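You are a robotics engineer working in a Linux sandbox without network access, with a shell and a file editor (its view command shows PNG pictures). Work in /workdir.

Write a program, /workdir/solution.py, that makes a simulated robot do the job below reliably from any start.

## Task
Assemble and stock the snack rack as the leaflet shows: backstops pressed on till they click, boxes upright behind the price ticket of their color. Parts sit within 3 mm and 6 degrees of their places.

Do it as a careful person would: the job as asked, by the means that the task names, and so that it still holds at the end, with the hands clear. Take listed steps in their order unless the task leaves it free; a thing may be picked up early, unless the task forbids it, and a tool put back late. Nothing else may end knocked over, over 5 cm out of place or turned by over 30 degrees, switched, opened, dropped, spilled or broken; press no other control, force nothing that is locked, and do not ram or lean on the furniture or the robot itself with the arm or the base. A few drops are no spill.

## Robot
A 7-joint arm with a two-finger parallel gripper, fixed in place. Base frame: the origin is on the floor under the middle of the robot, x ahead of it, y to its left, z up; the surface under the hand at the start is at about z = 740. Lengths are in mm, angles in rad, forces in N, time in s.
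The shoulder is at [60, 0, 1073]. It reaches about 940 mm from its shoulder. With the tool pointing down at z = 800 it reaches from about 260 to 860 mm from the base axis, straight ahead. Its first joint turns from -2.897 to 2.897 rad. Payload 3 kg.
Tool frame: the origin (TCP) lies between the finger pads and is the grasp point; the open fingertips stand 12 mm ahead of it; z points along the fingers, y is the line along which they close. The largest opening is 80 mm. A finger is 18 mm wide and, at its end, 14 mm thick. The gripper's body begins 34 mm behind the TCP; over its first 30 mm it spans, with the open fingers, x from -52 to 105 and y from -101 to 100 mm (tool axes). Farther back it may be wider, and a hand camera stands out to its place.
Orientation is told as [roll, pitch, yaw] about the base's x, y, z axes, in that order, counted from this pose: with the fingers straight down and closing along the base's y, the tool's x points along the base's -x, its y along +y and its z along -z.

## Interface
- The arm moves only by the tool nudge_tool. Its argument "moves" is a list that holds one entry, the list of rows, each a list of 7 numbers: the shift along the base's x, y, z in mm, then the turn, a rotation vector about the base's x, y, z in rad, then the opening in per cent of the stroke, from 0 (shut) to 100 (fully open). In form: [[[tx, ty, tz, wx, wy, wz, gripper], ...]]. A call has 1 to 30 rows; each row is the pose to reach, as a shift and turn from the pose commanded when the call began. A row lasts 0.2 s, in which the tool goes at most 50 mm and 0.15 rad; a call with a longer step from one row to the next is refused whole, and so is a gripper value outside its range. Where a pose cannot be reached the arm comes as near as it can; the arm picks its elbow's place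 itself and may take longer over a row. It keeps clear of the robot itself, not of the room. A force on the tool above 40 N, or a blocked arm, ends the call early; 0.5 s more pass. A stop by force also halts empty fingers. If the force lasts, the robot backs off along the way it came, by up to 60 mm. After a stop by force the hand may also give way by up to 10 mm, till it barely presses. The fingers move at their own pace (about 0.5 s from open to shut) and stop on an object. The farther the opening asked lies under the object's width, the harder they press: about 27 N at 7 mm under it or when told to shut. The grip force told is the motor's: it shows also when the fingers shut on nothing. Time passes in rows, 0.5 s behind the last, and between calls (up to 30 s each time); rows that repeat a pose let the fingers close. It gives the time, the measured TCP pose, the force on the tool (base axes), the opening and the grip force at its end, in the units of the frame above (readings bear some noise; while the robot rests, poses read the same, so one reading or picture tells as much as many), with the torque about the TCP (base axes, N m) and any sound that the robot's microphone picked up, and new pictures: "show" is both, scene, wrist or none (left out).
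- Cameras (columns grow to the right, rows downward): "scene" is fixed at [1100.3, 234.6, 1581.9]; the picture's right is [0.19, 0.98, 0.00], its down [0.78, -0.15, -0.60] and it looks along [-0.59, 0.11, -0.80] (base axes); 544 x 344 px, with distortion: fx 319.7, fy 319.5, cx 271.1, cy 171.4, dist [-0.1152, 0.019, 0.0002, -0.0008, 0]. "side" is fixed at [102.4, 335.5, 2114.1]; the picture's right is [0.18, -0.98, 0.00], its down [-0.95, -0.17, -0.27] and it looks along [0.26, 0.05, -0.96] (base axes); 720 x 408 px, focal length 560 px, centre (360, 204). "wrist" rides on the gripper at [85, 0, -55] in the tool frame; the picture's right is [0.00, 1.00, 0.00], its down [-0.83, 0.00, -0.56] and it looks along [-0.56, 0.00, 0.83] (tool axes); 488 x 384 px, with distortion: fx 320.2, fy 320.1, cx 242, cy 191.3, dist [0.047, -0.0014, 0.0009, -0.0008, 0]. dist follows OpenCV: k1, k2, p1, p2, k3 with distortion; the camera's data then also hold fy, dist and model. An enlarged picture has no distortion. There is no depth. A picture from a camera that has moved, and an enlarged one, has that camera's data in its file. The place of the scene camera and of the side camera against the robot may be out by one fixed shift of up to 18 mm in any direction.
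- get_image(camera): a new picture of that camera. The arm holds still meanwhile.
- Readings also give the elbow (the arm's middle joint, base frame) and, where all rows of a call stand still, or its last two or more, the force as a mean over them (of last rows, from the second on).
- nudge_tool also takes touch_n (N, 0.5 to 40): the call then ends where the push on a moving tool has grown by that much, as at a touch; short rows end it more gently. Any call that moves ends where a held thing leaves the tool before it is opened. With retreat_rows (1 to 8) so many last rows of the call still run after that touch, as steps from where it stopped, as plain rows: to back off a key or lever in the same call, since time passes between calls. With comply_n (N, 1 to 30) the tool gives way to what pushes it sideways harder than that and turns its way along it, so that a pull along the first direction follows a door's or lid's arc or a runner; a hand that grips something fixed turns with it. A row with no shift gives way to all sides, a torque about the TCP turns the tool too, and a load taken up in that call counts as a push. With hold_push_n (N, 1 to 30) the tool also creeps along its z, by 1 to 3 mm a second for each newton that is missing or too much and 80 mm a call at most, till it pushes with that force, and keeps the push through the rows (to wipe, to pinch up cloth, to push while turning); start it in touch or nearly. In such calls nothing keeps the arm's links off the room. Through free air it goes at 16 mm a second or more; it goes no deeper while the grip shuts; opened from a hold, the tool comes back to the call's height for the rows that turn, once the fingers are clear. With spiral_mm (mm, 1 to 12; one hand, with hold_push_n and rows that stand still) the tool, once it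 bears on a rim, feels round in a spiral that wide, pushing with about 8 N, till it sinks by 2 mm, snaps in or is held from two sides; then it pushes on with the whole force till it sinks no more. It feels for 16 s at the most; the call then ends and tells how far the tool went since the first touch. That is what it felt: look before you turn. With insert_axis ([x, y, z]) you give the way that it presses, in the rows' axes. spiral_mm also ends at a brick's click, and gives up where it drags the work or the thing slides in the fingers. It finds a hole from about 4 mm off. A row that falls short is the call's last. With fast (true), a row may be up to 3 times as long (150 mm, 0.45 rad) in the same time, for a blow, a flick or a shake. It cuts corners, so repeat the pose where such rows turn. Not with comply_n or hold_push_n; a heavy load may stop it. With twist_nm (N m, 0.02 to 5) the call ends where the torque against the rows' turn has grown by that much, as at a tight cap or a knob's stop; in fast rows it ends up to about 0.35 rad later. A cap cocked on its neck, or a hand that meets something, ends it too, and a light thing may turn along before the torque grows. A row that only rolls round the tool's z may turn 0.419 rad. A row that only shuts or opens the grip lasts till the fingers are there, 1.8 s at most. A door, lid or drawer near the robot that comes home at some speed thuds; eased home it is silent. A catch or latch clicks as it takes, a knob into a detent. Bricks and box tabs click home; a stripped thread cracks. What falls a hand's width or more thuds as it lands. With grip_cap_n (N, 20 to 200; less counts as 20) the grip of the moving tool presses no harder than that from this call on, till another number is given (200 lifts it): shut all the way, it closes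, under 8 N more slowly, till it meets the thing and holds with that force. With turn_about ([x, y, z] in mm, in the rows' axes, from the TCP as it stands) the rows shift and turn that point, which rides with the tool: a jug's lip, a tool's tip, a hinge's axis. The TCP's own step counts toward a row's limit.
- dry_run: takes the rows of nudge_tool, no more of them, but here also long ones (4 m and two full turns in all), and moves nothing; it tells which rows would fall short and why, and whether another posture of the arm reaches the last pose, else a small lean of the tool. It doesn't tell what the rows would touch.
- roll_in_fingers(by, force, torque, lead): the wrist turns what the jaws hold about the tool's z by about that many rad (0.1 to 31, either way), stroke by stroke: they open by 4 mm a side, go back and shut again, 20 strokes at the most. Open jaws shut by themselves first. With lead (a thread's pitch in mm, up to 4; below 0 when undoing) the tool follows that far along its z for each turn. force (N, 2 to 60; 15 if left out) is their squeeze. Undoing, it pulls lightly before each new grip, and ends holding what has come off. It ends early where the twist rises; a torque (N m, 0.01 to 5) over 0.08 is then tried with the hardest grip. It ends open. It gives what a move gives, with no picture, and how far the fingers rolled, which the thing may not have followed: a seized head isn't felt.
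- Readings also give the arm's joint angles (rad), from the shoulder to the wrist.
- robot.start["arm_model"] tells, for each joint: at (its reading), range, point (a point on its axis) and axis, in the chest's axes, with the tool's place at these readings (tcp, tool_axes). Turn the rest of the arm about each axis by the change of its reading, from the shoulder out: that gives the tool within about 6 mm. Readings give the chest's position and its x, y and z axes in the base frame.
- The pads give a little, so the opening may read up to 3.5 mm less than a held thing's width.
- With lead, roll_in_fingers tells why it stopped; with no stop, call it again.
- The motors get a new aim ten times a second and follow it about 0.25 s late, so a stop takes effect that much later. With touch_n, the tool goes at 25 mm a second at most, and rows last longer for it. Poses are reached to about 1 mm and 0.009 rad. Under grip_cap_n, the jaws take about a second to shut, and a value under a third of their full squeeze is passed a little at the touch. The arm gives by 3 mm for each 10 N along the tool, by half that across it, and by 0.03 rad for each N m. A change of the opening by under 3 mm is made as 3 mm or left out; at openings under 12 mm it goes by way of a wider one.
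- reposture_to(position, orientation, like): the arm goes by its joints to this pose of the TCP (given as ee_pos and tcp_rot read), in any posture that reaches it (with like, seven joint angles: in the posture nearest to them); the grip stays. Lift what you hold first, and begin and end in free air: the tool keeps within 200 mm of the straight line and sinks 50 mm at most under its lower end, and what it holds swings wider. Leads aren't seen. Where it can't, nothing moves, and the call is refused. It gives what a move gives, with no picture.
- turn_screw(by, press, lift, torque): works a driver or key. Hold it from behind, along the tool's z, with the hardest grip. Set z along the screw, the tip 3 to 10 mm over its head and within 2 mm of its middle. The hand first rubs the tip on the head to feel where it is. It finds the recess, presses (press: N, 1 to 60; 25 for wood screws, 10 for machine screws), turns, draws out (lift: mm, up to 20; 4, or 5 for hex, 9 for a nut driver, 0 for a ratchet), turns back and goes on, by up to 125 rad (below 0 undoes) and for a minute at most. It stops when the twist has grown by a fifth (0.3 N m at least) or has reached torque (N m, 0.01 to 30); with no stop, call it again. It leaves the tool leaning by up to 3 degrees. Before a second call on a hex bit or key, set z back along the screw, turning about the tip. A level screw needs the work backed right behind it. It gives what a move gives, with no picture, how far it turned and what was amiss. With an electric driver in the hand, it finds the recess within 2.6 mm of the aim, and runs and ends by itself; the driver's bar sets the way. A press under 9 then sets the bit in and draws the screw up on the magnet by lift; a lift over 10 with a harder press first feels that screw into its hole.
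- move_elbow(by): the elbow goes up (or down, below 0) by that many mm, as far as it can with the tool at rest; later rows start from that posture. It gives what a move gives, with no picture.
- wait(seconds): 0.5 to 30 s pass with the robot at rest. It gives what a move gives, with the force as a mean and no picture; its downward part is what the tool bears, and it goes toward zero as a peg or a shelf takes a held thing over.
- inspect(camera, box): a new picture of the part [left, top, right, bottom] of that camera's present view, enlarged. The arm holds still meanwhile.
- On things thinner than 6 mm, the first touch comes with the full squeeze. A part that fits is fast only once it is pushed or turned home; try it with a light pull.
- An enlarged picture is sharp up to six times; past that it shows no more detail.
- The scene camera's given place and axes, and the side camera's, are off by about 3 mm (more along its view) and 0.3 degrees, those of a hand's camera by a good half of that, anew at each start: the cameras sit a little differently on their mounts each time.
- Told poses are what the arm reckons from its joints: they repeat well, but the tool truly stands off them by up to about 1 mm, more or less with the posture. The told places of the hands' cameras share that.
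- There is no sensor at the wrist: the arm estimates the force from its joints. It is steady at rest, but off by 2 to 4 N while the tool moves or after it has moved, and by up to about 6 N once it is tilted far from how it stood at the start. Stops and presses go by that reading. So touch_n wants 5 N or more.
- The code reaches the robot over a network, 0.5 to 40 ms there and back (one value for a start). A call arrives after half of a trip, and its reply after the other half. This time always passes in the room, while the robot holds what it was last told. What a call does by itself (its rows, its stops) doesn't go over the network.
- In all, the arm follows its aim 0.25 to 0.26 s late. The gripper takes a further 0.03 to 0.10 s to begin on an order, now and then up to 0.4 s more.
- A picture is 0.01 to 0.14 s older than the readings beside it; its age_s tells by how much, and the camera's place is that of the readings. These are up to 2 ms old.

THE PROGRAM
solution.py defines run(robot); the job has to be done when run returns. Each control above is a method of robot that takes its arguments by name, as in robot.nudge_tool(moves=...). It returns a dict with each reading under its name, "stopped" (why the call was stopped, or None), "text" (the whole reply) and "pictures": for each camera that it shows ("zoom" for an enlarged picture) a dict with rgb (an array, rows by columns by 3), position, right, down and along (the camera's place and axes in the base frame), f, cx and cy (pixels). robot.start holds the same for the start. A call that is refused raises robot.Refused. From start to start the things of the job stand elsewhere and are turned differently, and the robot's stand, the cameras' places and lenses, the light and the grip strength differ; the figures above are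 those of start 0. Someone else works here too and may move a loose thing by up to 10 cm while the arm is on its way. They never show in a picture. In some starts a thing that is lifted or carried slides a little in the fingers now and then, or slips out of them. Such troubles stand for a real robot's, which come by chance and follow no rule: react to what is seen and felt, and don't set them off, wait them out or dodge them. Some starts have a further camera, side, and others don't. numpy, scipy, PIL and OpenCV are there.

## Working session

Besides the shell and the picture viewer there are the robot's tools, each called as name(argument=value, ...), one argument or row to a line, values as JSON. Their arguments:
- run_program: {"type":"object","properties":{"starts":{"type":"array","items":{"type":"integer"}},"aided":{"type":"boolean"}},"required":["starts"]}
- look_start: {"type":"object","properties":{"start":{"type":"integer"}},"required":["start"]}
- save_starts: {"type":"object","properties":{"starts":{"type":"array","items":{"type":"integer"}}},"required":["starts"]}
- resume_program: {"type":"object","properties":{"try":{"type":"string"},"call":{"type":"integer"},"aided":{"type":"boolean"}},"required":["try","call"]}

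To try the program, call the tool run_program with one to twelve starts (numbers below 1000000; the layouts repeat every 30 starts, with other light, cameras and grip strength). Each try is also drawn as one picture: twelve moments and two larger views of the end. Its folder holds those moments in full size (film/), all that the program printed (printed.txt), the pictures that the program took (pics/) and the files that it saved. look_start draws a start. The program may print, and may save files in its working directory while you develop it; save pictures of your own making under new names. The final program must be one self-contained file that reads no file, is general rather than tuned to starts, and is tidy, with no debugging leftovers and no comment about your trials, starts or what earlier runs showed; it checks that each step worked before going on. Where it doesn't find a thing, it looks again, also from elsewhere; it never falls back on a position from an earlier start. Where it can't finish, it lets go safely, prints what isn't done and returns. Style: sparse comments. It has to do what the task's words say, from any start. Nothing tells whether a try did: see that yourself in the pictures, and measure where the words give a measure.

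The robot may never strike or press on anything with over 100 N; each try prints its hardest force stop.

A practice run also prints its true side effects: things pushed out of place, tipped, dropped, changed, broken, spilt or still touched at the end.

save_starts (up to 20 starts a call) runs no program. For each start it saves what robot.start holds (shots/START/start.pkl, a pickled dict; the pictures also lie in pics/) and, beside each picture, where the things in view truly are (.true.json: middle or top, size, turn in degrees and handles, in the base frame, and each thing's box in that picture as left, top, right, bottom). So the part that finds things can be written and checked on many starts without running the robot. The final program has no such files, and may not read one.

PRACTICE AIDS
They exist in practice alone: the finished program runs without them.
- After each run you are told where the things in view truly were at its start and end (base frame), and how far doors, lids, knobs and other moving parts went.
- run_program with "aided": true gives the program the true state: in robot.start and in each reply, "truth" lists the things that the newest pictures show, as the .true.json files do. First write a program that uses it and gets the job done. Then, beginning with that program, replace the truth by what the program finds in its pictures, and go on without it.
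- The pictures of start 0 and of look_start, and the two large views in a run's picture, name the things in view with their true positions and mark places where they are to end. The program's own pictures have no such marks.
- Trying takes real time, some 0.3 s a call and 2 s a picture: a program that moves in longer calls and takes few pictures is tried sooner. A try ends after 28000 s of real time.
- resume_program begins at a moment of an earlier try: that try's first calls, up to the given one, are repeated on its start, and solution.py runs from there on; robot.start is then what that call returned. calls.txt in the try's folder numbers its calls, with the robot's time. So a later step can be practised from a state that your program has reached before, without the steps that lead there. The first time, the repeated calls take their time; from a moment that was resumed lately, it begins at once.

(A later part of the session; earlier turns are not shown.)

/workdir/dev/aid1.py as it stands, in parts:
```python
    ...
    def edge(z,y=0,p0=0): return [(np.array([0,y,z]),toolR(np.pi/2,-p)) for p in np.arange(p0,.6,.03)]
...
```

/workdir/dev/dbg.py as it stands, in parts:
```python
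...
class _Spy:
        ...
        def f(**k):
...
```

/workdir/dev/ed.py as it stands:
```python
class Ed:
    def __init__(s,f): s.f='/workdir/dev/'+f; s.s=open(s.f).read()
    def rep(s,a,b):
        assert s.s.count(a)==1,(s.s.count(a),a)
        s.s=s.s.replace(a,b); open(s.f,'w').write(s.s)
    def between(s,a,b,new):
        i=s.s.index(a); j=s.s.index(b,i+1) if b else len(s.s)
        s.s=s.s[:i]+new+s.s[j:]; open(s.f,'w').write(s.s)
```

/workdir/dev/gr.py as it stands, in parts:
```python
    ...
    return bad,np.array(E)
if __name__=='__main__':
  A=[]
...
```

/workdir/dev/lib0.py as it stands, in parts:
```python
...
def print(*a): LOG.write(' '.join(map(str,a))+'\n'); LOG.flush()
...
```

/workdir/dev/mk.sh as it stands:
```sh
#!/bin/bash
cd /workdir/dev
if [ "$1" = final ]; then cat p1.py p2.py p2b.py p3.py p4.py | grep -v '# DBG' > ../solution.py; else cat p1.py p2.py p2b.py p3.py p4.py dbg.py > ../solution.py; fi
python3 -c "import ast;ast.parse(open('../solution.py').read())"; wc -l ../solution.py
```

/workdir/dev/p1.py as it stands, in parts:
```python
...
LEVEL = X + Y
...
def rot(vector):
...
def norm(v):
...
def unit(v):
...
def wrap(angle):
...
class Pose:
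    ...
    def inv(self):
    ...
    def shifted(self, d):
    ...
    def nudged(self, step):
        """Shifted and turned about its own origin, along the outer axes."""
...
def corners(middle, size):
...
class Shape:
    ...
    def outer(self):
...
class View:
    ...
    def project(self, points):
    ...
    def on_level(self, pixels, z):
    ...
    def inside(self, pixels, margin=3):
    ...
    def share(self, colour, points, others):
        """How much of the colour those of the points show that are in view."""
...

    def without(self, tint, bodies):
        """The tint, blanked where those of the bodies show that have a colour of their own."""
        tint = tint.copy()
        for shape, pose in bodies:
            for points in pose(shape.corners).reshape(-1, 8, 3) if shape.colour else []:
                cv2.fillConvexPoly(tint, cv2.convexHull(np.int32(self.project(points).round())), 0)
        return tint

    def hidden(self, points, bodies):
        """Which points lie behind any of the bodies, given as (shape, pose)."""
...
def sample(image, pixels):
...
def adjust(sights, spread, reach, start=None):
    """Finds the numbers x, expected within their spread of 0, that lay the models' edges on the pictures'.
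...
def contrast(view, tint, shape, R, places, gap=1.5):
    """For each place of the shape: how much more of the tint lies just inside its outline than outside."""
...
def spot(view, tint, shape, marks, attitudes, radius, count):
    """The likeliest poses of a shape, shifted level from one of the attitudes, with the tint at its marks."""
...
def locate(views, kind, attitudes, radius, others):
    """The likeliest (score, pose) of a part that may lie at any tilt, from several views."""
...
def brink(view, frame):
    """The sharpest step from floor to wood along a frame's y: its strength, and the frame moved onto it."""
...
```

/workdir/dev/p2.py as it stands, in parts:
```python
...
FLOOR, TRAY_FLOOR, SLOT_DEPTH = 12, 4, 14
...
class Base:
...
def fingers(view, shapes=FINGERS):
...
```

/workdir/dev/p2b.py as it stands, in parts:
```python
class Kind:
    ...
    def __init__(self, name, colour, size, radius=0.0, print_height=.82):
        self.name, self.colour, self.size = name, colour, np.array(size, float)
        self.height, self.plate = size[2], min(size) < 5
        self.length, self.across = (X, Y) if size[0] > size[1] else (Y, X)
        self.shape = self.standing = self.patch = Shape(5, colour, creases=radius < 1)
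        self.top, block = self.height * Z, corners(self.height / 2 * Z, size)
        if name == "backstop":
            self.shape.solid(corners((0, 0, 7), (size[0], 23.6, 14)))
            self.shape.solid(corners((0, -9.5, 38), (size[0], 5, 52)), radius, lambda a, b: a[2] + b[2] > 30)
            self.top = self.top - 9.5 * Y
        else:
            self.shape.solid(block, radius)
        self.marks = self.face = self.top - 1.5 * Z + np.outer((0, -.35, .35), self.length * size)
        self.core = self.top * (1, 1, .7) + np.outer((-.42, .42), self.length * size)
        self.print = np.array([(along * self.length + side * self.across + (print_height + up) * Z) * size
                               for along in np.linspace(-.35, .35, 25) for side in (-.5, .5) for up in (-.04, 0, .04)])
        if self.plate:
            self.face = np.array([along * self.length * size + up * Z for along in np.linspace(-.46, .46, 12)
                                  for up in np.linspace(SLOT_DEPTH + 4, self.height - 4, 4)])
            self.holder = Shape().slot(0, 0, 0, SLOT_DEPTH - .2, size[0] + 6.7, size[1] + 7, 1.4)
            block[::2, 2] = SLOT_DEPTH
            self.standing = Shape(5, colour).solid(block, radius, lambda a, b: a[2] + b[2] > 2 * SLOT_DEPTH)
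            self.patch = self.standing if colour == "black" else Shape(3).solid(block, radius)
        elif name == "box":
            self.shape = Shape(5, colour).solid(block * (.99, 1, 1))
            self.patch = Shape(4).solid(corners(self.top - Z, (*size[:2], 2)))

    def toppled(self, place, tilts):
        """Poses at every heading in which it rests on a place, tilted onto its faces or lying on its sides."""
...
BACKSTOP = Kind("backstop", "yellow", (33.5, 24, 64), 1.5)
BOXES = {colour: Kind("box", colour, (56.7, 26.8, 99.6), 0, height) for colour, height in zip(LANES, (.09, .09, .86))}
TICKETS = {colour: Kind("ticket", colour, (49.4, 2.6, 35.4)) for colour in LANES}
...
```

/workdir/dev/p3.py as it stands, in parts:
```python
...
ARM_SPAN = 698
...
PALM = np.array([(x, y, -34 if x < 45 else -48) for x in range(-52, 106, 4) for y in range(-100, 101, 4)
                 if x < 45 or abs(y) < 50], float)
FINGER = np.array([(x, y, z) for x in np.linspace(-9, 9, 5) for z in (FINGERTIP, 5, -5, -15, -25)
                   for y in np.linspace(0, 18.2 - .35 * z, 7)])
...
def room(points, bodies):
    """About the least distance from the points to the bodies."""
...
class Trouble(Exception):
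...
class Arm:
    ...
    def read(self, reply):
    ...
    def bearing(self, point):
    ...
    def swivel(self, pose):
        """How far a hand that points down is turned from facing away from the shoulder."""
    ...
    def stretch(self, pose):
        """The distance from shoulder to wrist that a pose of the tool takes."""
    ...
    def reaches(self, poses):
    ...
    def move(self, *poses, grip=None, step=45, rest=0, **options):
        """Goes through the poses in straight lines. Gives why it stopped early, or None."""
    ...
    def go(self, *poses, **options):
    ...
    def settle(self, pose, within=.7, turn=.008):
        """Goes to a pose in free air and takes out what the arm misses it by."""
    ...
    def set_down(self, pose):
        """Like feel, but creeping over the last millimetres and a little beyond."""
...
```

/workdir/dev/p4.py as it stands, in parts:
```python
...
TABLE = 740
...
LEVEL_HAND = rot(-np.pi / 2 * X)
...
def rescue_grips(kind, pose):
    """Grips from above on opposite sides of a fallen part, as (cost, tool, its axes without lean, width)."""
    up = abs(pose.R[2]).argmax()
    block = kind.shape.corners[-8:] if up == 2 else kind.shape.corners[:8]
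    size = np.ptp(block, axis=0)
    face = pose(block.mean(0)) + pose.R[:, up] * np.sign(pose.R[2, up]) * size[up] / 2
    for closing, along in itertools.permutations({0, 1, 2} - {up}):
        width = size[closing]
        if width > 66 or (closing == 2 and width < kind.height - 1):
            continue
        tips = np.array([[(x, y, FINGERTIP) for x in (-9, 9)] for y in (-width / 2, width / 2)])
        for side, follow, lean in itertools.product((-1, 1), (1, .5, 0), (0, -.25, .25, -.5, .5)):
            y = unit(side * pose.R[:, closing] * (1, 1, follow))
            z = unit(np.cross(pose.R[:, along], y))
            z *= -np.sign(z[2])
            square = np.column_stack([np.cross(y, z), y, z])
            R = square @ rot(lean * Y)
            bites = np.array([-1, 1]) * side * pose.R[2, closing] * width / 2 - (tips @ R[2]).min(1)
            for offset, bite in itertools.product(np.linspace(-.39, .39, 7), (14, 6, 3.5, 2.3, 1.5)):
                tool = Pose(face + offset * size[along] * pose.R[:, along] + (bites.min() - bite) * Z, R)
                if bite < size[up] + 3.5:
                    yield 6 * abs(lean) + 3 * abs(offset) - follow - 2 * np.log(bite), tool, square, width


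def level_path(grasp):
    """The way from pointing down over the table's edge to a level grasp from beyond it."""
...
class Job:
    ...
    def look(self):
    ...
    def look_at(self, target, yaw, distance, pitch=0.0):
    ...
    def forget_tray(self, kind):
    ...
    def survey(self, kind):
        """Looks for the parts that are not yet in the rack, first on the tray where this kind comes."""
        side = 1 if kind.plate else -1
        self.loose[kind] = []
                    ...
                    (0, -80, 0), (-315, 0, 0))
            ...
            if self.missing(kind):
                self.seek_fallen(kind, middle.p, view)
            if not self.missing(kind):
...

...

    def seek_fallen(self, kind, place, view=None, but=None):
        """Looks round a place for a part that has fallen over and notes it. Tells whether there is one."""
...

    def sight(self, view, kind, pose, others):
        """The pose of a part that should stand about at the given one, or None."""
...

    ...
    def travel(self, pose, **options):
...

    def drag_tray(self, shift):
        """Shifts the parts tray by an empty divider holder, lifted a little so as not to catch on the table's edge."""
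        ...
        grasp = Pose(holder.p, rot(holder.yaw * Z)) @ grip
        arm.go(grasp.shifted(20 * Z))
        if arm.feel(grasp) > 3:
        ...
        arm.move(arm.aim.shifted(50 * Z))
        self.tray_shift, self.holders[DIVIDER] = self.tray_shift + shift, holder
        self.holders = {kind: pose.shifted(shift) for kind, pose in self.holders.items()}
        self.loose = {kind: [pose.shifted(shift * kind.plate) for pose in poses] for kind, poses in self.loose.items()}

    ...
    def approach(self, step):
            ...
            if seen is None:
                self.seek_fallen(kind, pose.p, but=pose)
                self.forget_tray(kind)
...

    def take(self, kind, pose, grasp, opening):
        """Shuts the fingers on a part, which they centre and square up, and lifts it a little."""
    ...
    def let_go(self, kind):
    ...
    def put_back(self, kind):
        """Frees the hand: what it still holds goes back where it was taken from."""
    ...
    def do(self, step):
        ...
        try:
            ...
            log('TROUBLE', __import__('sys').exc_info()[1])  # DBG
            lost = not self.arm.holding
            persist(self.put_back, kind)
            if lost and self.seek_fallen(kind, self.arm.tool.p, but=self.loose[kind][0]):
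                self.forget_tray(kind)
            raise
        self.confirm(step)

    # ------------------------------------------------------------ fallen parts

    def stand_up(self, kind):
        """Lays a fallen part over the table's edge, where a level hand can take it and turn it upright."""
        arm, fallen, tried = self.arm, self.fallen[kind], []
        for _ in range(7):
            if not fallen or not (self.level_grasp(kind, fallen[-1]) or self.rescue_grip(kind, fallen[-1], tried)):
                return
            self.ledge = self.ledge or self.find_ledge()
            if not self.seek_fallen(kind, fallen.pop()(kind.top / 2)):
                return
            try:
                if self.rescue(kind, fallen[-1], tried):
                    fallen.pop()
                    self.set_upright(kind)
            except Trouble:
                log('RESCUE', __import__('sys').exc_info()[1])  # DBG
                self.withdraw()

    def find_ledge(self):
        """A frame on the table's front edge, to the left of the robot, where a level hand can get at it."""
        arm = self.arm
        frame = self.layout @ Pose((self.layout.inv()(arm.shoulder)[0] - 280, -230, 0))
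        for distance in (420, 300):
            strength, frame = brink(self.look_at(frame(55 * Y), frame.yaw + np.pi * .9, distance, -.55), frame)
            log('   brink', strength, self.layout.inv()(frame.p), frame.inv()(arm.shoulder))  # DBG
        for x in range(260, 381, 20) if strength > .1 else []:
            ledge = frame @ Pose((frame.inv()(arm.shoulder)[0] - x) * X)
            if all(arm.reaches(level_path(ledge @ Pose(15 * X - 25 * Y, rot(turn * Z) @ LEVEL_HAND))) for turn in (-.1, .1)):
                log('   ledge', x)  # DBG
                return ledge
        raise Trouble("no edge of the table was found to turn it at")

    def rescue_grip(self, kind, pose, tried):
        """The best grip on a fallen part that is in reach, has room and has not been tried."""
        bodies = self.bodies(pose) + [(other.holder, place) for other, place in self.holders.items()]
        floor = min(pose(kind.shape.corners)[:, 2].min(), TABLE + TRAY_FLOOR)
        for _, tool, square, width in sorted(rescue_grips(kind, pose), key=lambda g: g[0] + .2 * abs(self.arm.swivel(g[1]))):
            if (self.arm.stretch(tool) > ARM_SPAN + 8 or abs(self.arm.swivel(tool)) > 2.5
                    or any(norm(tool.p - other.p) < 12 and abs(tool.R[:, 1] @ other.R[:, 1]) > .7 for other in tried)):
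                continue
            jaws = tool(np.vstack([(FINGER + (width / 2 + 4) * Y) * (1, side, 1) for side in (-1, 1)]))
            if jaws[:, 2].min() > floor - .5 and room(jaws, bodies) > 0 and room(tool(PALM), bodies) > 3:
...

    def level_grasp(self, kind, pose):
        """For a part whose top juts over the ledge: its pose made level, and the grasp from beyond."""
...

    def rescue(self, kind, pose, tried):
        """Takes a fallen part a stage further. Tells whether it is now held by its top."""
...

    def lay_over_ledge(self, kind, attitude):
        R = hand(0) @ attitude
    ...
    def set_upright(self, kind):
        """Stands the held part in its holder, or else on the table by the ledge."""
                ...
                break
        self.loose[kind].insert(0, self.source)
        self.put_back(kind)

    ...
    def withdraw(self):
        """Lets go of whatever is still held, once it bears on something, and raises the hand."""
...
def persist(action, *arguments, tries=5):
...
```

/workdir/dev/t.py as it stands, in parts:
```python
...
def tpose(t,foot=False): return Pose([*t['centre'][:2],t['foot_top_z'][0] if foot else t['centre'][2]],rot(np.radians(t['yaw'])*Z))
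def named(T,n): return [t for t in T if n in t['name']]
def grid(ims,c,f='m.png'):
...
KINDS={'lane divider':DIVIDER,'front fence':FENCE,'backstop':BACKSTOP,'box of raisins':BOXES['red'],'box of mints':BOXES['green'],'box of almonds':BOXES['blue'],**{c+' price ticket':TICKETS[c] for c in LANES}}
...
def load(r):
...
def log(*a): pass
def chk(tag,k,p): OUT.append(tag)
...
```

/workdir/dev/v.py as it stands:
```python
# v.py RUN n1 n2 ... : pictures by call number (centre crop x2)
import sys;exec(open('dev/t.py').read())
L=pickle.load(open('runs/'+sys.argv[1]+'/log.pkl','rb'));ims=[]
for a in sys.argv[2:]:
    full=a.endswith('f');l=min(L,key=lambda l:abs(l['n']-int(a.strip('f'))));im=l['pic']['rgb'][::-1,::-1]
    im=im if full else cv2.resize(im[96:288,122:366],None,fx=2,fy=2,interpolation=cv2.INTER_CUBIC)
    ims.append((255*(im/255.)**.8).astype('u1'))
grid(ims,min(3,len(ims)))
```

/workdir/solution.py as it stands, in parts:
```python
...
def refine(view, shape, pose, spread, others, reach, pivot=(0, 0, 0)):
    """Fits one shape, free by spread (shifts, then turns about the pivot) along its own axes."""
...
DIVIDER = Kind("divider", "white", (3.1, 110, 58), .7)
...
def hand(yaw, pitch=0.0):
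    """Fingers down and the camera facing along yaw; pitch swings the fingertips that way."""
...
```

View /workdir/m.png

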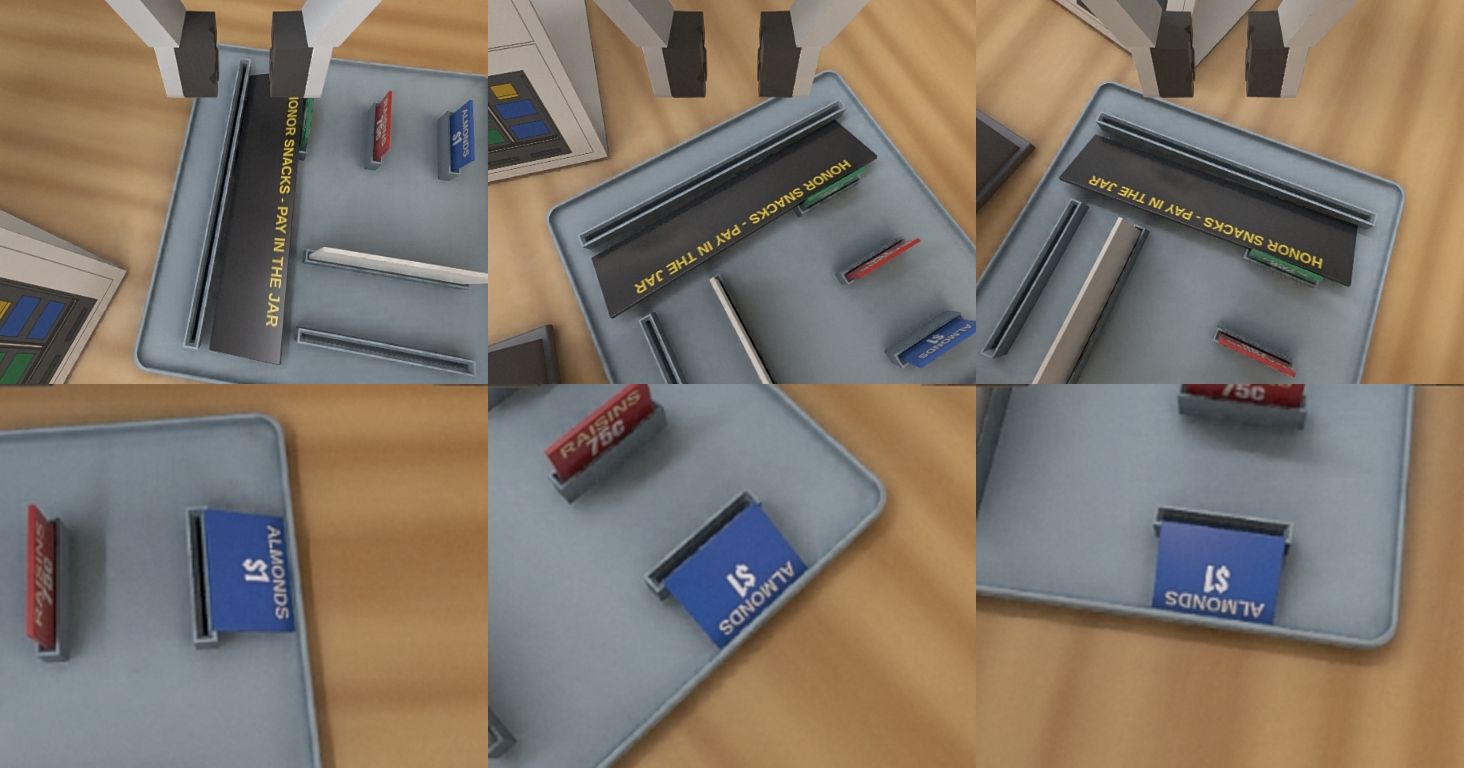

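```bash
cd /workdir; python3 - <<'EOF'
import sys;sys.path.insert(0,'dev')
from ed import Ed
e=Ed('p1.py')
e.between('def locate(','def brink(','''def locate(views, kind, attitudes, before, others):
    """The likeliest (score, pose) of a part that may lie at any tilt, from several views and its axes before."""
    tints = [view.tint(kind.colour) for view in views]
    hiders = [fingers(view) + others for view in views]
    middle, found = Pose(kind.height / 2 * Z), []

    def outlined(R, places):
        return np.mean([contrast(view, tint, kind.shape, R, places) for view, tint in zip(views, tints)], 0)

    def coloured(pose, points):
        return max(view.share(kind.colour, pose(points), hider + [(kind.shape, pose)])
                   for view, hider in zip(views, hiders))

    for view, tint in zip(views, tints):
        for pose in spot(view, view.without(tint, others), kind.shape, kind.core, attitudes, 70, 8):
            places = pose.p + np.outer(np.arange(-24, 90, 2), unit(view.camera.p - pose(middle.p)))
            scores = outlined(pose.R, places)
            found.append((scores.max(), Pose(places[scores.argmax()], pose.R)))
    guesses, found = [pose @ middle for _, pose in sorted(found, key=lambda f: -f[0])[:6]], []
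    for guess, slide in itertools.product(guesses, (0, -.2, .2)):
        def placed(x):
            return guess @ Pose(slide * kind.height * Z).nudged(x) @ middle.inv()

        x, agreements = adjust(lambda x: [(view, kind.shape, placed(x), hider) for view, hider in zip(views, hiders)],
                               (4, 4, 4, .1, .1, .1), 10)
        pose = placed(x)
        found.append((np.mean(agreements) * min(1, .2 + 2 * outlined(pose.R, pose.p)[0]), pose))
    score, pose = max(found, key=lambda f: f[0])
    # Only its print tells which end of a plain block is the top.
    halves = [0 * Z] if kind.name == "backstop" else [0 * Z, X, Y, Z]
    return score, max((pose @ middle @ Pose(R=rot(np.pi * axis)) @ middle.inv() for axis in halves),
                      key=lambda pose: .015 * np.trace(before.T @ pose.R) - coloured(pose, kind.print))


''')
EOF
cat > dev/t6.py <<'EOF'
exec(open('dev/t.py').read())
def cases(pats):
  for r in sorted(sum([glob.glob('runs/'+p+'*') for p in pats],[])):
    V,B=load(r)
    for i,v in enumerate(V):
        t=None
        if 'FELL {' in v.tag: t=eval(v.tag[v.tag.index('FELL')+5:].split('|')[0]);vs=V[i+2:i+5]
        elif 'fallen?' in v.tag:
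            n=v.tag[v.tag.index('fallen?'):].split(' err')[0][13:];vs=V[i-2:i+1];c=v.on_level(v.centre,746)[0]
            t=min(named(v.truth,n),key=lambda t:norm(t['centre']-c))
        if t and t['tilt']>15: yield r,B,t,KINDS[t['name']],vs,[(Base.shape,B)]+[(KINDS[u['name']].shape,tpose(u,1)) for u in vs[1].truth if u['name'] in KINDS and u['tilt']<5]
def one(c):
    r,B,t,k,vs,others=C[c]
    t0=time.time();s,p=locate(vs,k,k.toppled(np.array([t['centre'][0]+8,t['centre'][1]-5,746]),(0,.5,1,1.3,np.pi/2)),B.R,others)
    m=Pose(k.height/2*Z);q=p@m@Pose(R=rot(np.pi*k.length))@m.inv()
    sh=[max(v.share(k.colour,e(k.print),fingers(v)+others+[(k.shape,e)]) for v in vs) for e in (p,q)]
    return ' '.join(map(str,(r[5:],k,'%.2f'%s,(p(k.height/2*Z)-t['centre']).round(1),'tilt',round(np.degrees(np.arccos(p.R[2,2]))),t['tilt'],'yaw',round(np.degrees(wrap(p.yaw-np.radians(t['yaw'])))),np.array(sh),'%.0fs'%(time.time()-t0))))
if __name__=='__main__':
  import multiprocessing as mp
  C=list(cases(sys.argv[1:]));cv2.setNumThreads(1)
  for l in mp.Pool(os.cpu_count()).imap(one,range(len(C))): print(l)
EOF
nproc; OMP_NUM_THREADS=1 python3 dev/t6.py 017 018
```

```text
2
017_start63 white divider 0.96 [-0.8  1.2 -0.5] tilt 103 77 yaw 180 [0.87 0.96] 2s
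017_start63 yellow backstop 0.90 [-0.   0.5 -1.1] tilt 73 74 yaw 0 [0.98 1.  ] 4s
017_start63 red box 0.75 [-0.8  0.2 -0.3] tilt 91 90 yaw 1 [0.77 0.82] 2s
017_start63 green ticket 0.78 [-0.6  1.1  0. ] tilt 88 90 yaw 0 [0.51 1.  ] 1s
017_start63 black fence 0.86 [-0.4  1.  -0.9] tilt 100 100 yaw 0 [0.27 0.96] 5s
017_start67 yellow backstop 0.84 [-1.2 -0.4 -0.2] tilt 107 104 yaw -1 [1. 1.] 4s
017_start67 red box 0.80 [-2.1  0.  -0.9] tilt 90 90 yaw -1 [0.79 1.  ] 2s
017_start67 green ticket 0.82 [-0.2  1.1 -2.2] tilt 87 90 yaw -1 [0.35 0.95] 1s
017_start67 black fence 0.59 [1.7 0.7 2.7] tilt 71 71 yaw 2 [0.17 0.91] 4s
017_start70 yellow backstop 0.85 [-0.6 -0.8  0.7] tilt 108 105 yaw 0 [1. 1.] 4s
017_start70 red box 0.81 [-0.3 -0.3 -0. ] tilt 102 79 yaw 0 [0.84 0.88] 2s
017_start70 red ticket 0.89 [0.  0.1 0.5] tilt 94 90 yaw 180 [0.11 1.  ] 1s
017_start78 white divider 0.90 [ 0.1  0.  -0.8] tilt 90 90 yaw -104 [0.73 0.89] 2s
017_start82 white divider 0.90 [ 0.   1.2 -1. ] tilt 108 109 yaw -1 [0.59 0.93] 2s
017_start82 yellow backstop 0.84 [-1.1  1.1 -1.1] tilt 75 74 yaw 0 [0.96 1.  ] 3s
017_start82 green ticket 0.78 [ 0.   1.2 -2.4] tilt 92 90 yaw 0 [0.52 1.  ] 1s
018_start63 yellow backstop 0.79 [-1.  -1.   0.5] tilt 109 106 yaw 0 [1. 1.] 4s
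018_start63 black fence 0.66 [2.3 0.5 4.4] tilt 93 72 yaw 0 [0.23 1.  ] 5s
018_start63 blue ticket 0.83 [-0.3  1.2  0.8] tilt 113 116 yaw -1 [0.25 1.  ] 1s
018_start78 white divider 0.79 [ 0.4 -0.  -0.3] tilt 124 56 yaw -179 [0.6  0.85] 2s
018_start78 white divider 0.80 [-0.1  0.   0.2] tilt 124 56 yaw -179 [0.57 0.83] 2s
018_start78 yellow backstop 0.87 [0.3 0.  1. ] tilt 81 82 yaw 1 [0.97 1.  ] 3s
018_start78 yellow backstop 0.84 [ 0.2 -0.1  1.5] tilt 81 82 yaw 0 [0.97 1.  ] 4s
018_start78 green box 0.83 [-0.2 -0.3 -0.2] tilt 88 87 yaw 0 [0.   0.81] 2s
018_start78 green box 0.82 [-0.2  0.9 -0.5] tilt 88 87 yaw 0 [0.   0.79] 2s
018_start78 green box 0.83 [ 0.4 -0.4  0.4] tilt 87 87 yaw 0 [0.  0.8] 2s
018_start78 green box 0.85 [ 0.2  0.7 -0.7] tilt 90 90 yaw 1 [0.   0.77] 2s
```

```bash
cd /workdir; grep -n "def locate" dev/p1.py; cat > /tmp/a.py <<'EOF'
__name__='x';exec(open('dev/t6.py').read())
ims=[]
def face(v,k,p):
    s=np.sign(p.inv()(v.camera.p)[1]);xs,zs=np.meshgrid(np.linspace(-.5,.5,85)*-s,np.linspace(1,0,150))
    px=v.project(p(np.stack([xs,0*xs+s/2,zs],-1)*k.size));t=sample(v.tint(k.colour),px)
    print(k.colour,t[::-1,13:72].reshape(15,-1).mean(1))
    return np.hstack([sample(v.rgb,px),np.uint8(255*t)[...,None].repeat(3,2)])
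for r,B,t,k,vs,others in cases(['017']):
    if k is BOXES['red']:
        s,p=locate(vs,k,k.toppled(np.array([*t['centre'][:2],746]),(1,1.3,np.pi/2)),B.R,others);ims+=[face(v,k,p) for v in vs[:2]]
V,B=load('runs/018_start63')
for v in V:
    for t in named(v.truth or [],'almonds'):
        k=BOXES['blue'];p=tpose(t,1);e=p.inv()(v.camera.p)
        if len(ims)<8 and -e[1]>.55*e[2] and v.inside(v.project(p(k.shape.corners))).all(): ims.append(face(v,k,p))
grid(ims,4)
EOF
python3 /tmp/a.py
```

```text
365:def locate(views, kind, attitudes, before, others):
red [1.   0.7  0.8  0.79 0.14 0.   0.   0.   0.   0.   0.   0.14 0.59 0.45 0.68]
red [1.   0.69 0.81 0.78 0.15 0.   0.   0.   0.   0.   0.   0.15 0.42 0.5  0.76]
red [0.97 0.67 0.72 0.83 0.17 0.   0.   0.03 0.01 0.   0.   0.   0.   0.   0.  ]
red [0.97 0.67 0.73 0.83 0.18 0.   0.   0.02 0.01 0.   0.   0.   0.   0.   0.  ]
red [0.29 0.   0.   0.   0.   0.   0.   0.02 0.   0.   0.15 0.78 0.88 0.8  0.96]
red [0.03 0.   0.05 0.22 0.04 0.   0.02 0.05 0.   0.   0.15 0.78 0.88 0.85 0.91]
blue [0.04 0.07 0.08 0.36 0.33 0.15 0.01 0.   0.   0.   0.   0.   0.   0.   0.  ]
```

View /workdir/m.png

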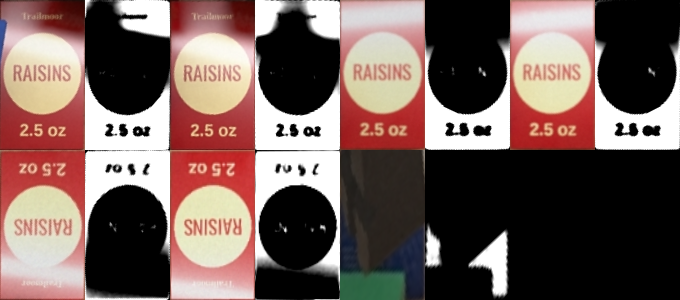

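```bash
cd /workdir; cat > /tmp/a.py <<'EOF'
__name__='x';exec(open('dev/t6.py').read())
ims=[]
def face(v,k,p):
    s=np.sign(p.inv()(v.camera.p)[1]);xs,zs=np.meshgrid(np.linspace(-.5,.5,85)*-s,np.linspace(1,0,150))
    return sample(v.rgb,v.project(p(np.stack([xs,0*xs+s/2,zs],-1)*k.size)))
for r in ('016_start60','016_start66','016_start70'):
  V,B=load('runs/'+r)
  for n,k in (('almonds',BOXES['blue']),('mints',BOXES['green']),('raisins',BOXES['red'])):
    c=[]
    for v in V:
      if v.tool is None or v.size[0]!=488: continue
      o=[(KINDS[u['name']].shape,tpose(u,1)) for u in v.truth if u['name'] in KINDS]
      for t in named(v.truth or [],'box of '+n):
        p=tpose(t,1);e=p.inv()(v.camera.p)-50*Z;P=p(np.array([(x,-16,z) for x in (-20,0,20) for z in range(5,100,10)]))
        c.append(((v.inside(v.project(P))&~v.hidden(P,o+fingers(v))).mean()**3*-e[1]/norm(e)**2,v,p))
    _,v,p=max(c,key=lambda c:c[0]);ims.append(face(v,k,p))
grid(ims,9)
EOF
python3 /tmp/a.py
```

```text
(no output)
```

View /workdir/m.png

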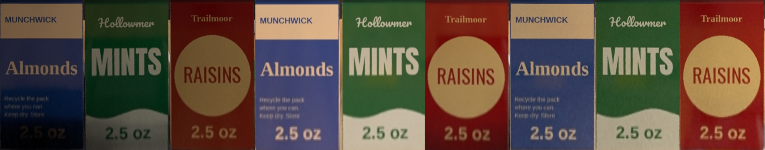

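```bash
cd /workdir; python3 - <<'EOF'
import sys;sys.path.insert(0,'dev')
from ed import Ed
e=Ed('p1.py')
e.between('    def coloured(pose, points):','    for view, tint in zip(views, tints):\n        for pose in spot','''    def lettered(pose):
        return sum(view.lettering(pose(kind.print), hider + [(kind.shape, pose)]) for view, hider in zip(views, hiders))

''')
e.rep("key=lambda pose: .015 * np.trace(before.T @ pose.R) - coloured(pose, kind.print))","key=lambda pose: np.trace(before.T @ pose.R) + (kind.name != \"divider\") * lettered(pose))")
e.rep("    def without(self, tint, bodies):",'''    def lettering(self, points, others):
        """How much the brightness changes from one point of a row to the next."""
        pixels = self.project(points)
        seen = self.inside(pixels) & ~self.hidden(points, others)
        pairs = seen[1:] & seen[:-1]
        return norm(np.diff(sample(self.rgb, pixels) * 1., axis=0)) @ pairs / max(pairs.sum(), 1)

    def without(self, tint, bodies):''')
e=Ed('p2b.py')
e.rep("for along in np.linspace(-.35, .35, 25) for side in (-.5, .5) for up in (-.04, 0, .04)])","for side in (-.5, .5) for up in (-.025, 0, .025) for along in np.linspace(-.3, .3, 25)])")
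e.rep("(.09, .09, .86)","(.12, .6, .55)")
e=Ed('t6.py')
e.rep("sh=[max(v.share(k.colour,e(k.print),fingers(v)+others+[(k.shape,e)]) for v in vs) for e in (p,q)]","sh=[round(sum(v.lettering(e(k.print),fingers(v)+others+[(k.shape,e)]) for v in vs)) for e in (p,q)]")
EOF
OMP_NUM_THREADS=1 python3 dev/t6.py 017 018 | grep -v backstop
```

```text
017_start63 white divider 0.96 [-0.8  1.2 -0.5] tilt 77 77 yaw 0 [7 7] 2s
017_start63 red box 0.75 [-0.8  0.2 -0.3] tilt 91 90 yaw 1 [211  60] 2s
017_start63 green ticket 0.78 [-0.6  1.1  0. ] tilt 88 90 yaw 0 [188   8] 1s
017_start63 black fence 0.86 [-0.4  1.  -0.9] tilt 100 100 yaw 0 [268  15] 5s
017_start67 red box 0.80 [-2.1  0.  -0.9] tilt 90 90 yaw -1 [166  19] 2s
017_start67 green ticket 0.82 [-0.2  1.1 -2.2] tilt 87 90 yaw -1 [92 13] 1s
017_start67 black fence 0.59 [1.7 0.7 2.7] tilt 71 71 yaw 2 [229  42] 4s
017_start70 red box 0.81 [-0.3 -0.3 -0. ] tilt 78 79 yaw 0 [198  36] 1s
017_start70 red ticket 0.89 [0.  0.1 0.5] tilt 94 90 yaw 180 [226  10] 1s
017_start78 white divider 0.90 [ 0.1  0.  -0.8] tilt 90 90 yaw -104 [12  9] 2s
017_start82 white divider 0.90 [ 0.   1.2 -1. ] tilt 72 109 yaw 179 [13 16] 2s
017_start82 green ticket 0.78 [ 0.   1.2 -2.4] tilt 92 90 yaw 0 [103  15] 1s
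018_start63 black fence 0.66 [2.3 0.5 4.4] tilt 93 72 yaw 0 [274   9] 5s
018_start63 blue ticket 0.83 [-0.3  1.2  0.8] tilt 113 116 yaw -1 [170   6] 1s
018_start78 white divider 0.79 [ 0.4 -0.  -0.3] tilt 56 56 yaw 1 [10 21] 2s
018_start78 white divider 0.80 [-0.1  0.   0.2] tilt 56 56 yaw 1 [10 23] 2s
018_start78 green box 0.83 [-0.2 -0.3 -0.2] tilt 88 87 yaw 0 [188  16] 2s
018_start78 green box 0.82 [-0.2  0.9 -0.5] tilt 88 87 yaw 0 [186  22] 2s
018_start78 green box 0.83 [ 0.4 -0.4  0.4] tilt 87 87 yaw 0 [166  17] 2s
018_start78 green box 0.85 [ 0.2  0.7 -0.7] tilt 90 90 yaw 1 [197   8] 2s
```

```bash
cd /workdir; python3 - <<'EOF'
import sys;sys.path.insert(0,'dev')
from ed import Ed
e=Ed('p4.py')
e.between("    def seek_fallen(","    def sight(",'''    def seek_fallen(self, kind, last, view=None):
        """Looks for a part that has fallen over, round its last pose, and notes it. Tells whether there is one."""
        place, others, checked = last(kind.top / 2) * LEVEL + (TABLE + 6) * Z, self.bodies(last), []
        view = view or self.look_at(place, self.arm.bearing(place), 420, -.3)
        tint = view.without(view.tint(kind.colour), others)
        for guess in spot(view, tint, kind.shape, kind.core, kind.toppled(place, (1.2, np.pi / 2)), 300, 24):
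            middle = guess(kind.top / 2) * LEVEL + place * Z
            x, y, _ = self.layout.inv()(middle)
            new = len(checked) < 3 and all(norm(middle - other) > 60 for other in checked)
            on_table = -300 < y < (140 if abs(x) < 240 else 240)
            if new and on_table and contrast(view, tint, kind.shape, guess.R, guess.p, 4) > .18:
                checked.append(middle)
                views = [self.look_at(middle, self.arm.bearing(middle) + turn, 270, -.3) for turn in (-.9, 0, .9)]
                score, pose = locate(views, kind, kind.toppled(middle, (0, .5, 1, 1.3, np.pi / 2)), last.R, others)
                chk('fallen? %.2f' % score, kind, pose)  # DBG
                if score > .5 and abs(pose.R[2, 2]) < .96:
                    self.fallen[kind].append(pose)
                    return True
        return False

''')
e.rep("self.seek_fallen(kind, middle.p, view)","self.seek_fallen(kind, middle, view)")
e.rep("self.seek_fallen(kind, pose.p, but=pose)","self.seek_fallen(kind, pose)")
e.rep('''            lost = not self.arm.holding
            persist(self.put_back, kind)
            if lost and self.seek_fallen(kind, self.arm.tool.p, but=self.loose[kind][0]):
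                self.forget_tray(kind)
            raise''','''            lost = not self.arm.holding
            persist(self.put_back, kind)
            if lost:
                last = self.loose[kind].pop(0)
                if not self.seek_fallen(kind, Pose(self.arm.tool.p, last.R)):
                    self.loose[kind].insert(0, last)
            raise''')
e.between("    def stand_up(","    def level_grasp(",'''    def stand_up(self, kind):
        """Lays a fallen part over the table's edge, where a level hand can take it and turn it upright."""
        fallen, tried = self.fallen[kind], []
        for _ in range(7):
            if not (fallen and self.find_ledge() and self.seek_fallen(kind, fallen.pop())):
                return
            pose = fallen[-1]
            level, grip = self.level_grasp(kind, pose), self.rescue_grip(kind, pose, tried)
            try:
                if level:
                    self.take_level(kind, *level)
                elif grip:
                    tried.append(grip[0])
                    self.take_fallen(kind, pose, *grip)
                else:
                    return
                if self.arm.holding:
                    self.set_upright(kind)
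            except Trouble:
                log('RESCUE', __import__('sys').exc_info()[1])  # DBG
                self.withdraw()

    def find_ledge(self):
        """A frame on the table's front edge, to the left of the robot, where a level hand can get at it."""
        if self.ledge:
            return self.ledge
        arm = self.arm
        frame = self.layout @ Pose((self.layout.inv()(arm.shoulder)[0] - 280, -230, 0))
        for distance in (420, 300):
            strength, frame = brink(self.look_at(frame(55 * Y), frame.yaw + np.pi * .9, distance, -.55), frame)
        (shoulder, _, _), (rack, _, _) = frame.inv()([arm.shoulder, self.layout.p])
        for x in np.arange(shoulder - 260, rack - 500, -20) if strength > .1 else []:
            if all(arm.reaches(level_path(frame @ Pose((x + 15, -25, 0), rot(turn * Z) @ LEVEL_HAND)))
                   for turn in (-.1, .1)):
                log('   ledge', strength, shoulder - x, rack - x)  # DBG
                self.ledge = frame @ Pose(x * X)
                return self.ledge
        raise Trouble("no edge of the table was found to turn it at")

    def rescue_grip(self, kind, pose, tried):
        """The best grip on a fallen part that is in reach, has room and has not been tried."""
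        arm, bodies = self.arm, self.bodies(pose) + [(other.holder, place) for other, place in self.holders.items()]
        bodies += [(other.holder, place) for other in self.loose if other.plate for place in self.loose[other]]
        floor = min(pose(kind.shape.corners)[:, 2].min(), TABLE + TRAY_FLOOR)
        for _, tool, square, width in sorted(rescue_grips(kind, pose), key=lambda g: g[0] + abs(arm.swivel(g[1])) / 5):
            if (arm.stretch(tool) > ARM_SPAN + 8 or abs(arm.swivel(tool)) > 2.5
                    or any(norm(tool.p - other.p) < 12 and abs(tool.R[:, 1] @ other.R[:, 1]) > .7 for other in tried)):
                continue
            for opening in width + np.array([18, 13, 9]):
                jaws = tool(np.vstack([(FINGER + opening / 2 * Y) * (1, side, 1) for side in (-1, 1)]))
                if jaws[:, 2].min() > floor - .5 and room(jaws, bodies) > 0 and room(tool(PALM), bodies) > 3:
                    return tool, square, width, opening
        return None

''')
e.between("    def rescue(self","    def lay_over_ledge(",'''    def take_level(self, kind, pose, grasp):
        arm, width = self.arm, np.ptp(pose(kind.shape.corners[-8:])[:, 2])
        over, beyond, before, _ = level_path(grasp)
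        self.travel(over, grip=width + 24)
        try:
            arm.go(beyond, beyond, before.shifted(30 * Z))
            arm.settle(before)
            arm.move(grasp, step=3, touch_n=9)
            self.take(kind, pose, grasp, width - 1.7 if kind.name == "box" else 0)
        finally:
            arm.go(beyond, beyond, over, step=25, rest=1)

    def take_fallen(self, kind, pose, grasp, square, width, opening):
        """Takes a part from above, and lays it over the ledge unless it is nearly upright."""
        arm, before = self.arm, grasp @ Pose(-25 * Z)
        self.travel(before.shifted(10 * Z), grip=opening)
        arm.settle(before)
        short = arm.set_down(grasp.shifted(2 * Z))
        log('   rescue grip', width, opening, pose.inv()(grasp.p), grasp.R[:, 2], 'short %.1f' % short)  # DBG
        self.take(kind, pose, grasp, width - (1.7 if kind.name == "box" else 3))
        if pose.R[2, 2] < .7:
            self.lay_over_ledge(kind, square.T @ pose.R)
            arm.move(grip=width + 14, rest=1)
            self.let_go(kind)

''')
EOF
grep -n "def rescue_grips" -A24 dev/p4.py | head -5
```

```text
33:def rescue_grips(kind, pose):
34-    """Grips from above on opposite sides of a fallen part, as (cost, tool, its axes without lean, width)."""
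35-    up = abs(pose.R[2]).argmax()
36-    block = kind.shape.corners[-8:] if up == 2 else kind.shape.corners[:8]
37-    size = np.ptp(block, axis=0)
```

```bash
cd /workdir; python3 - <<'EOF'
import sys;sys.path.insert(0,'dev')
from ed import Ed
e=Ed('p4.py')
e.rep('''                if bite < size[up] + 3.5:
                    yield 6 * abs(lean) + 3 * abs(offset) - follow - 2 * np.log(bite), tool, square, width''','''                if bite < size[up] + 3.5:
                    cost = 6 * abs(lean) + 3 * abs(offset) - follow - 2 * np.log(bite)
                    yield cost, tool, square, width * abs(y @ pose.R[:, closing]) if kind.plate else width''')
e.between("    def drag_tray(","        arm.go(grasp.shifted(20 * Z))",'''    def sight_holder(self, kind):
        """Looks afresh at the empty holder that a plate came from."""
        holder, turn = self.holders[kind], np.pi / 2 if kind is DIVIDER else 0
        self.travel(holder @ Pose((60 + kind.size.max() / 4) * Z, hand(turn)), grip=34)
        view = self.look()
        holder, agreement = max((refine(view, kind.holder, holder @ Pose(across * kind.across + along * kind.length),
                                        (2.5, 2.5, .5, .003, .003, .03), fingers(view), 8)
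                                 for across in range(-12, 13, 3) for along in (0, -7, 7)), key=lambda f: f[1])
        log('holder', agreement, holder.p - self.holders[kind].p)  # DBG
        if agreement < .4:
            raise Trouble("the tray's holder was not found")
        self.holders[kind] = Pose(holder.p, rot(holder.yaw * Z))
        return self.holders[kind]

    def drag_tray(self, shift):
        """Shifts the parts tray by an empty divider holder, lifted a little so as not to catch on the table's edge."""
        arm, grasp = self.arm, self.sight_holder(DIVIDER) @ Pose(16.5 * Z, hand(np.pi / 2))
''')
e.rep("        self.tray_shift, self.holders[DIVIDER] = self.tray_shift + shift, holder\n","        self.tray_shift = self.tray_shift + shift\n")
e.rep('''        over, beyond, before, _ = level_path(grasp)
''','''        over, beyond, before, _ = level_path(grasp)
        if kind in self.holders:
            self.sight_holder(kind)
''')
e.rep('''        self.loose[kind].insert(0, self.source)
        self.put_back(kind)''','''        self.fallen[kind].pop()
        self.loose[kind].insert(0, self.source)
        self.put_back(kind)''')
EOF
cat > dev/sm.sh <<'EOF'
#!/bin/bash
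for r in "$@"; do echo == $r; grep -v '^      #' $r/log.txt | grep -v 'seen\|track\|held\|sight\|^   short\|miss\|proud\|^rack\|^calib\| rack base\|STEP\|dropped' | sed 's/  */ /g' | cut -c1-150; done
EOF
bash dev/mk.sh; cat dev/x4.py >> solution.py
```

```text
1419 ../solution.py
```

run_program(
  starts=[63,70],
  aided=true,
)

```text
start 63: the program ran to its end; ended at 1050 s after 608 calls; force stops 0; side effects: none; picture: runs/020_start63/film.png
truly, at the start (base frame, mm): snack rack base middle [432.0, 380.0, 780.0], turned -51.0 degrees; front fence middle [729.0, 242.0, 770.0], turned -45.0 degrees; lane divider middle [566.0, 220.0, 773.0], turned -45.0 degrees; lane divider middle [605.0, 182.0, 773.0], turned -45.0 degrees; red price ticket middle [690.0, 111.0, 762.0], turned -45.0 degrees; green price ticket middle [732.0, 154.0, 762.0], turned -45.0 degrees; blue price ticket middle [648.0, 69.0, 762.0], turned -45.0 degrees; box of raisins middle [281.0, 680.0, 794.0], turned -42.0 degrees; box of raisins middle [295.0, 560.0, 794.0], turned -42.0 degrees; box of mints middle [348.0, 620.0, 794.0], turned -42.0 degrees; box of mints middle [161.0, 680.0, 794.0], turned -42.0 degrees; box of almonds middle [214.0, 740.0, 794.0], turned -42.0 degrees; box of almonds middle [228.0, 620.0, 794.0], turned -42.0 degrees; backstop middle [106.0, 616.0, 776.0], turned -42.0 degrees; backstop middle [171.0, 557.0, 776.0], turned -42.0 degrees; backstop middle [237.0, 498.0, 776.0], turned -42.0 degrees
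truly, at the end (base frame, mm): snack rack base middle [432.0, 380.0, 780.0], turned -51.0 degrees; front fence middle [706.0, 233.0, 757.0], turned -44.0 degrees; lane divider middle [538.0, 231.0, 752.0], turned -44.0 degrees; lane divider middle [420.0, 422.0, 781.0], turned -51.0 degrees; red price ticket middle [670.0, 83.0, 762.0], turned -44.0 degrees; green price ticket middle [-15.0, 519.0, 741.0], turned 135.0 degrees; blue price ticket middle [628.0, 40.0, 762.0], turned -44.0 degrees; box of raisins middle [281.0, 680.0, 794.0], turned -42.0 degrees; box of raisins middle [295.0, 560.0, 794.0], turned -42.0 degrees; box of mints middle [449.0, 395.0, 802.0], turned -51.0 degrees; box of mints middle [194.0, 672.0, 758.0], turned -67.0 degrees; box of almonds middle [218.0, 743.0, 794.0], turned -34.0 degrees; box of almonds middle [229.0, 620.0, 794.0], turned -42.0 degrees; backstop middle [425.0, 478.0, 784.0], turned -51.0 degrees; backstop middle [171.0, 557.0, 776.0], turned -42.0 degrees; backstop middle [237.0, 498.0, 776.0], turned -42.0 degrees

start 70: the program ran to its end; ended at 226 s after 216 calls; force stops 0; side effects: none; picture: runs/020_start70/film.png
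truly, at the start (base frame, mm): snack rack base middle [565.0, 327.0, 780.0], turned -41.0 degrees; front fence middle [857.0, 175.0, 770.0], turned -42.0 degrees; lane divider middle [696.0, 144.0, 773.0], turned -42.0 degrees; lane divider middle [737.0, 107.0, 773.0], turned -42.0 degrees; red price ticket middle [826.0, 42.0, 762.0], turned -42.0 degrees; green price ticket middle [866.0, 87.0, 762.0], turned -42.0 degrees; blue price ticket middle [786.0, -3.0, 762.0], turned -42.0 degrees; box of raisins middle [435.0, 632.0, 794.0], turned -43.0 degrees; box of raisins middle [447.0, 512.0, 794.0], turned -43.0 degrees; box of mints middle [501.0, 570.0, 794.0], turned -43.0 degrees; box of mints middle [315.0, 635.0, 794.0], turned -43.0 degrees; box of almonds middle [370.0, 693.0, 794.0], turned -43.0 degrees; box of almonds middle [381.0, 573.0, 794.0], turned -43.0 degrees; backstop middle [258.0, 571.0, 776.0], turned -43.0 degrees; backstop middle [323.0, 511.0, 776.0], turned -43.0 degrees; backstop middle [387.0, 451.0, 776.0], turned -43.0 degrees
truly, at the end (base frame, mm): snack rack base middle [565.0, 327.0, 780.0], turned -41.0 degrees; front fence middle [857.0, 175.0, 770.0], turned -42.0 degrees; lane divider middle [718.0, 135.0, 755.0], turned 138.0 degrees; lane divider middle [737.0, 107.0, 773.0], turned -42.0 degrees; red price ticket middle [796.0, 31.0, 745.0], turned -30.0 degrees; green price ticket middle [866.0, 87.0, 762.0], turned -42.0 degrees; blue price ticket middle [786.0, -3.0, 762.0], turned -42.0 degrees; box of raisins middle [437.0, 634.0, 794.0], turned -46.0 degrees; box of raisins middle [447.0, 512.0, 794.0], turned -43.0 degrees; box of mints middle [501.0, 570.0, 794.0], turned -43.0 degrees; box of mints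 middle [315.0, 635.0, 794.0], turned -43.0 degrees; box of almonds middle [370.0, 693.0, 794.0], turned -43.0 degrees; box of almonds middle [371.0, 601.0, 758.0], turned -32.0 degrees; backstop middle [543.0, 422.0, 784.0], turned -41.0 degrees; backstop middle [323.0, 511.0, 776.0], turned -43.0 degrees; backstop middle [387.0, 451.0, 776.0], turned -43.0 degrees
```

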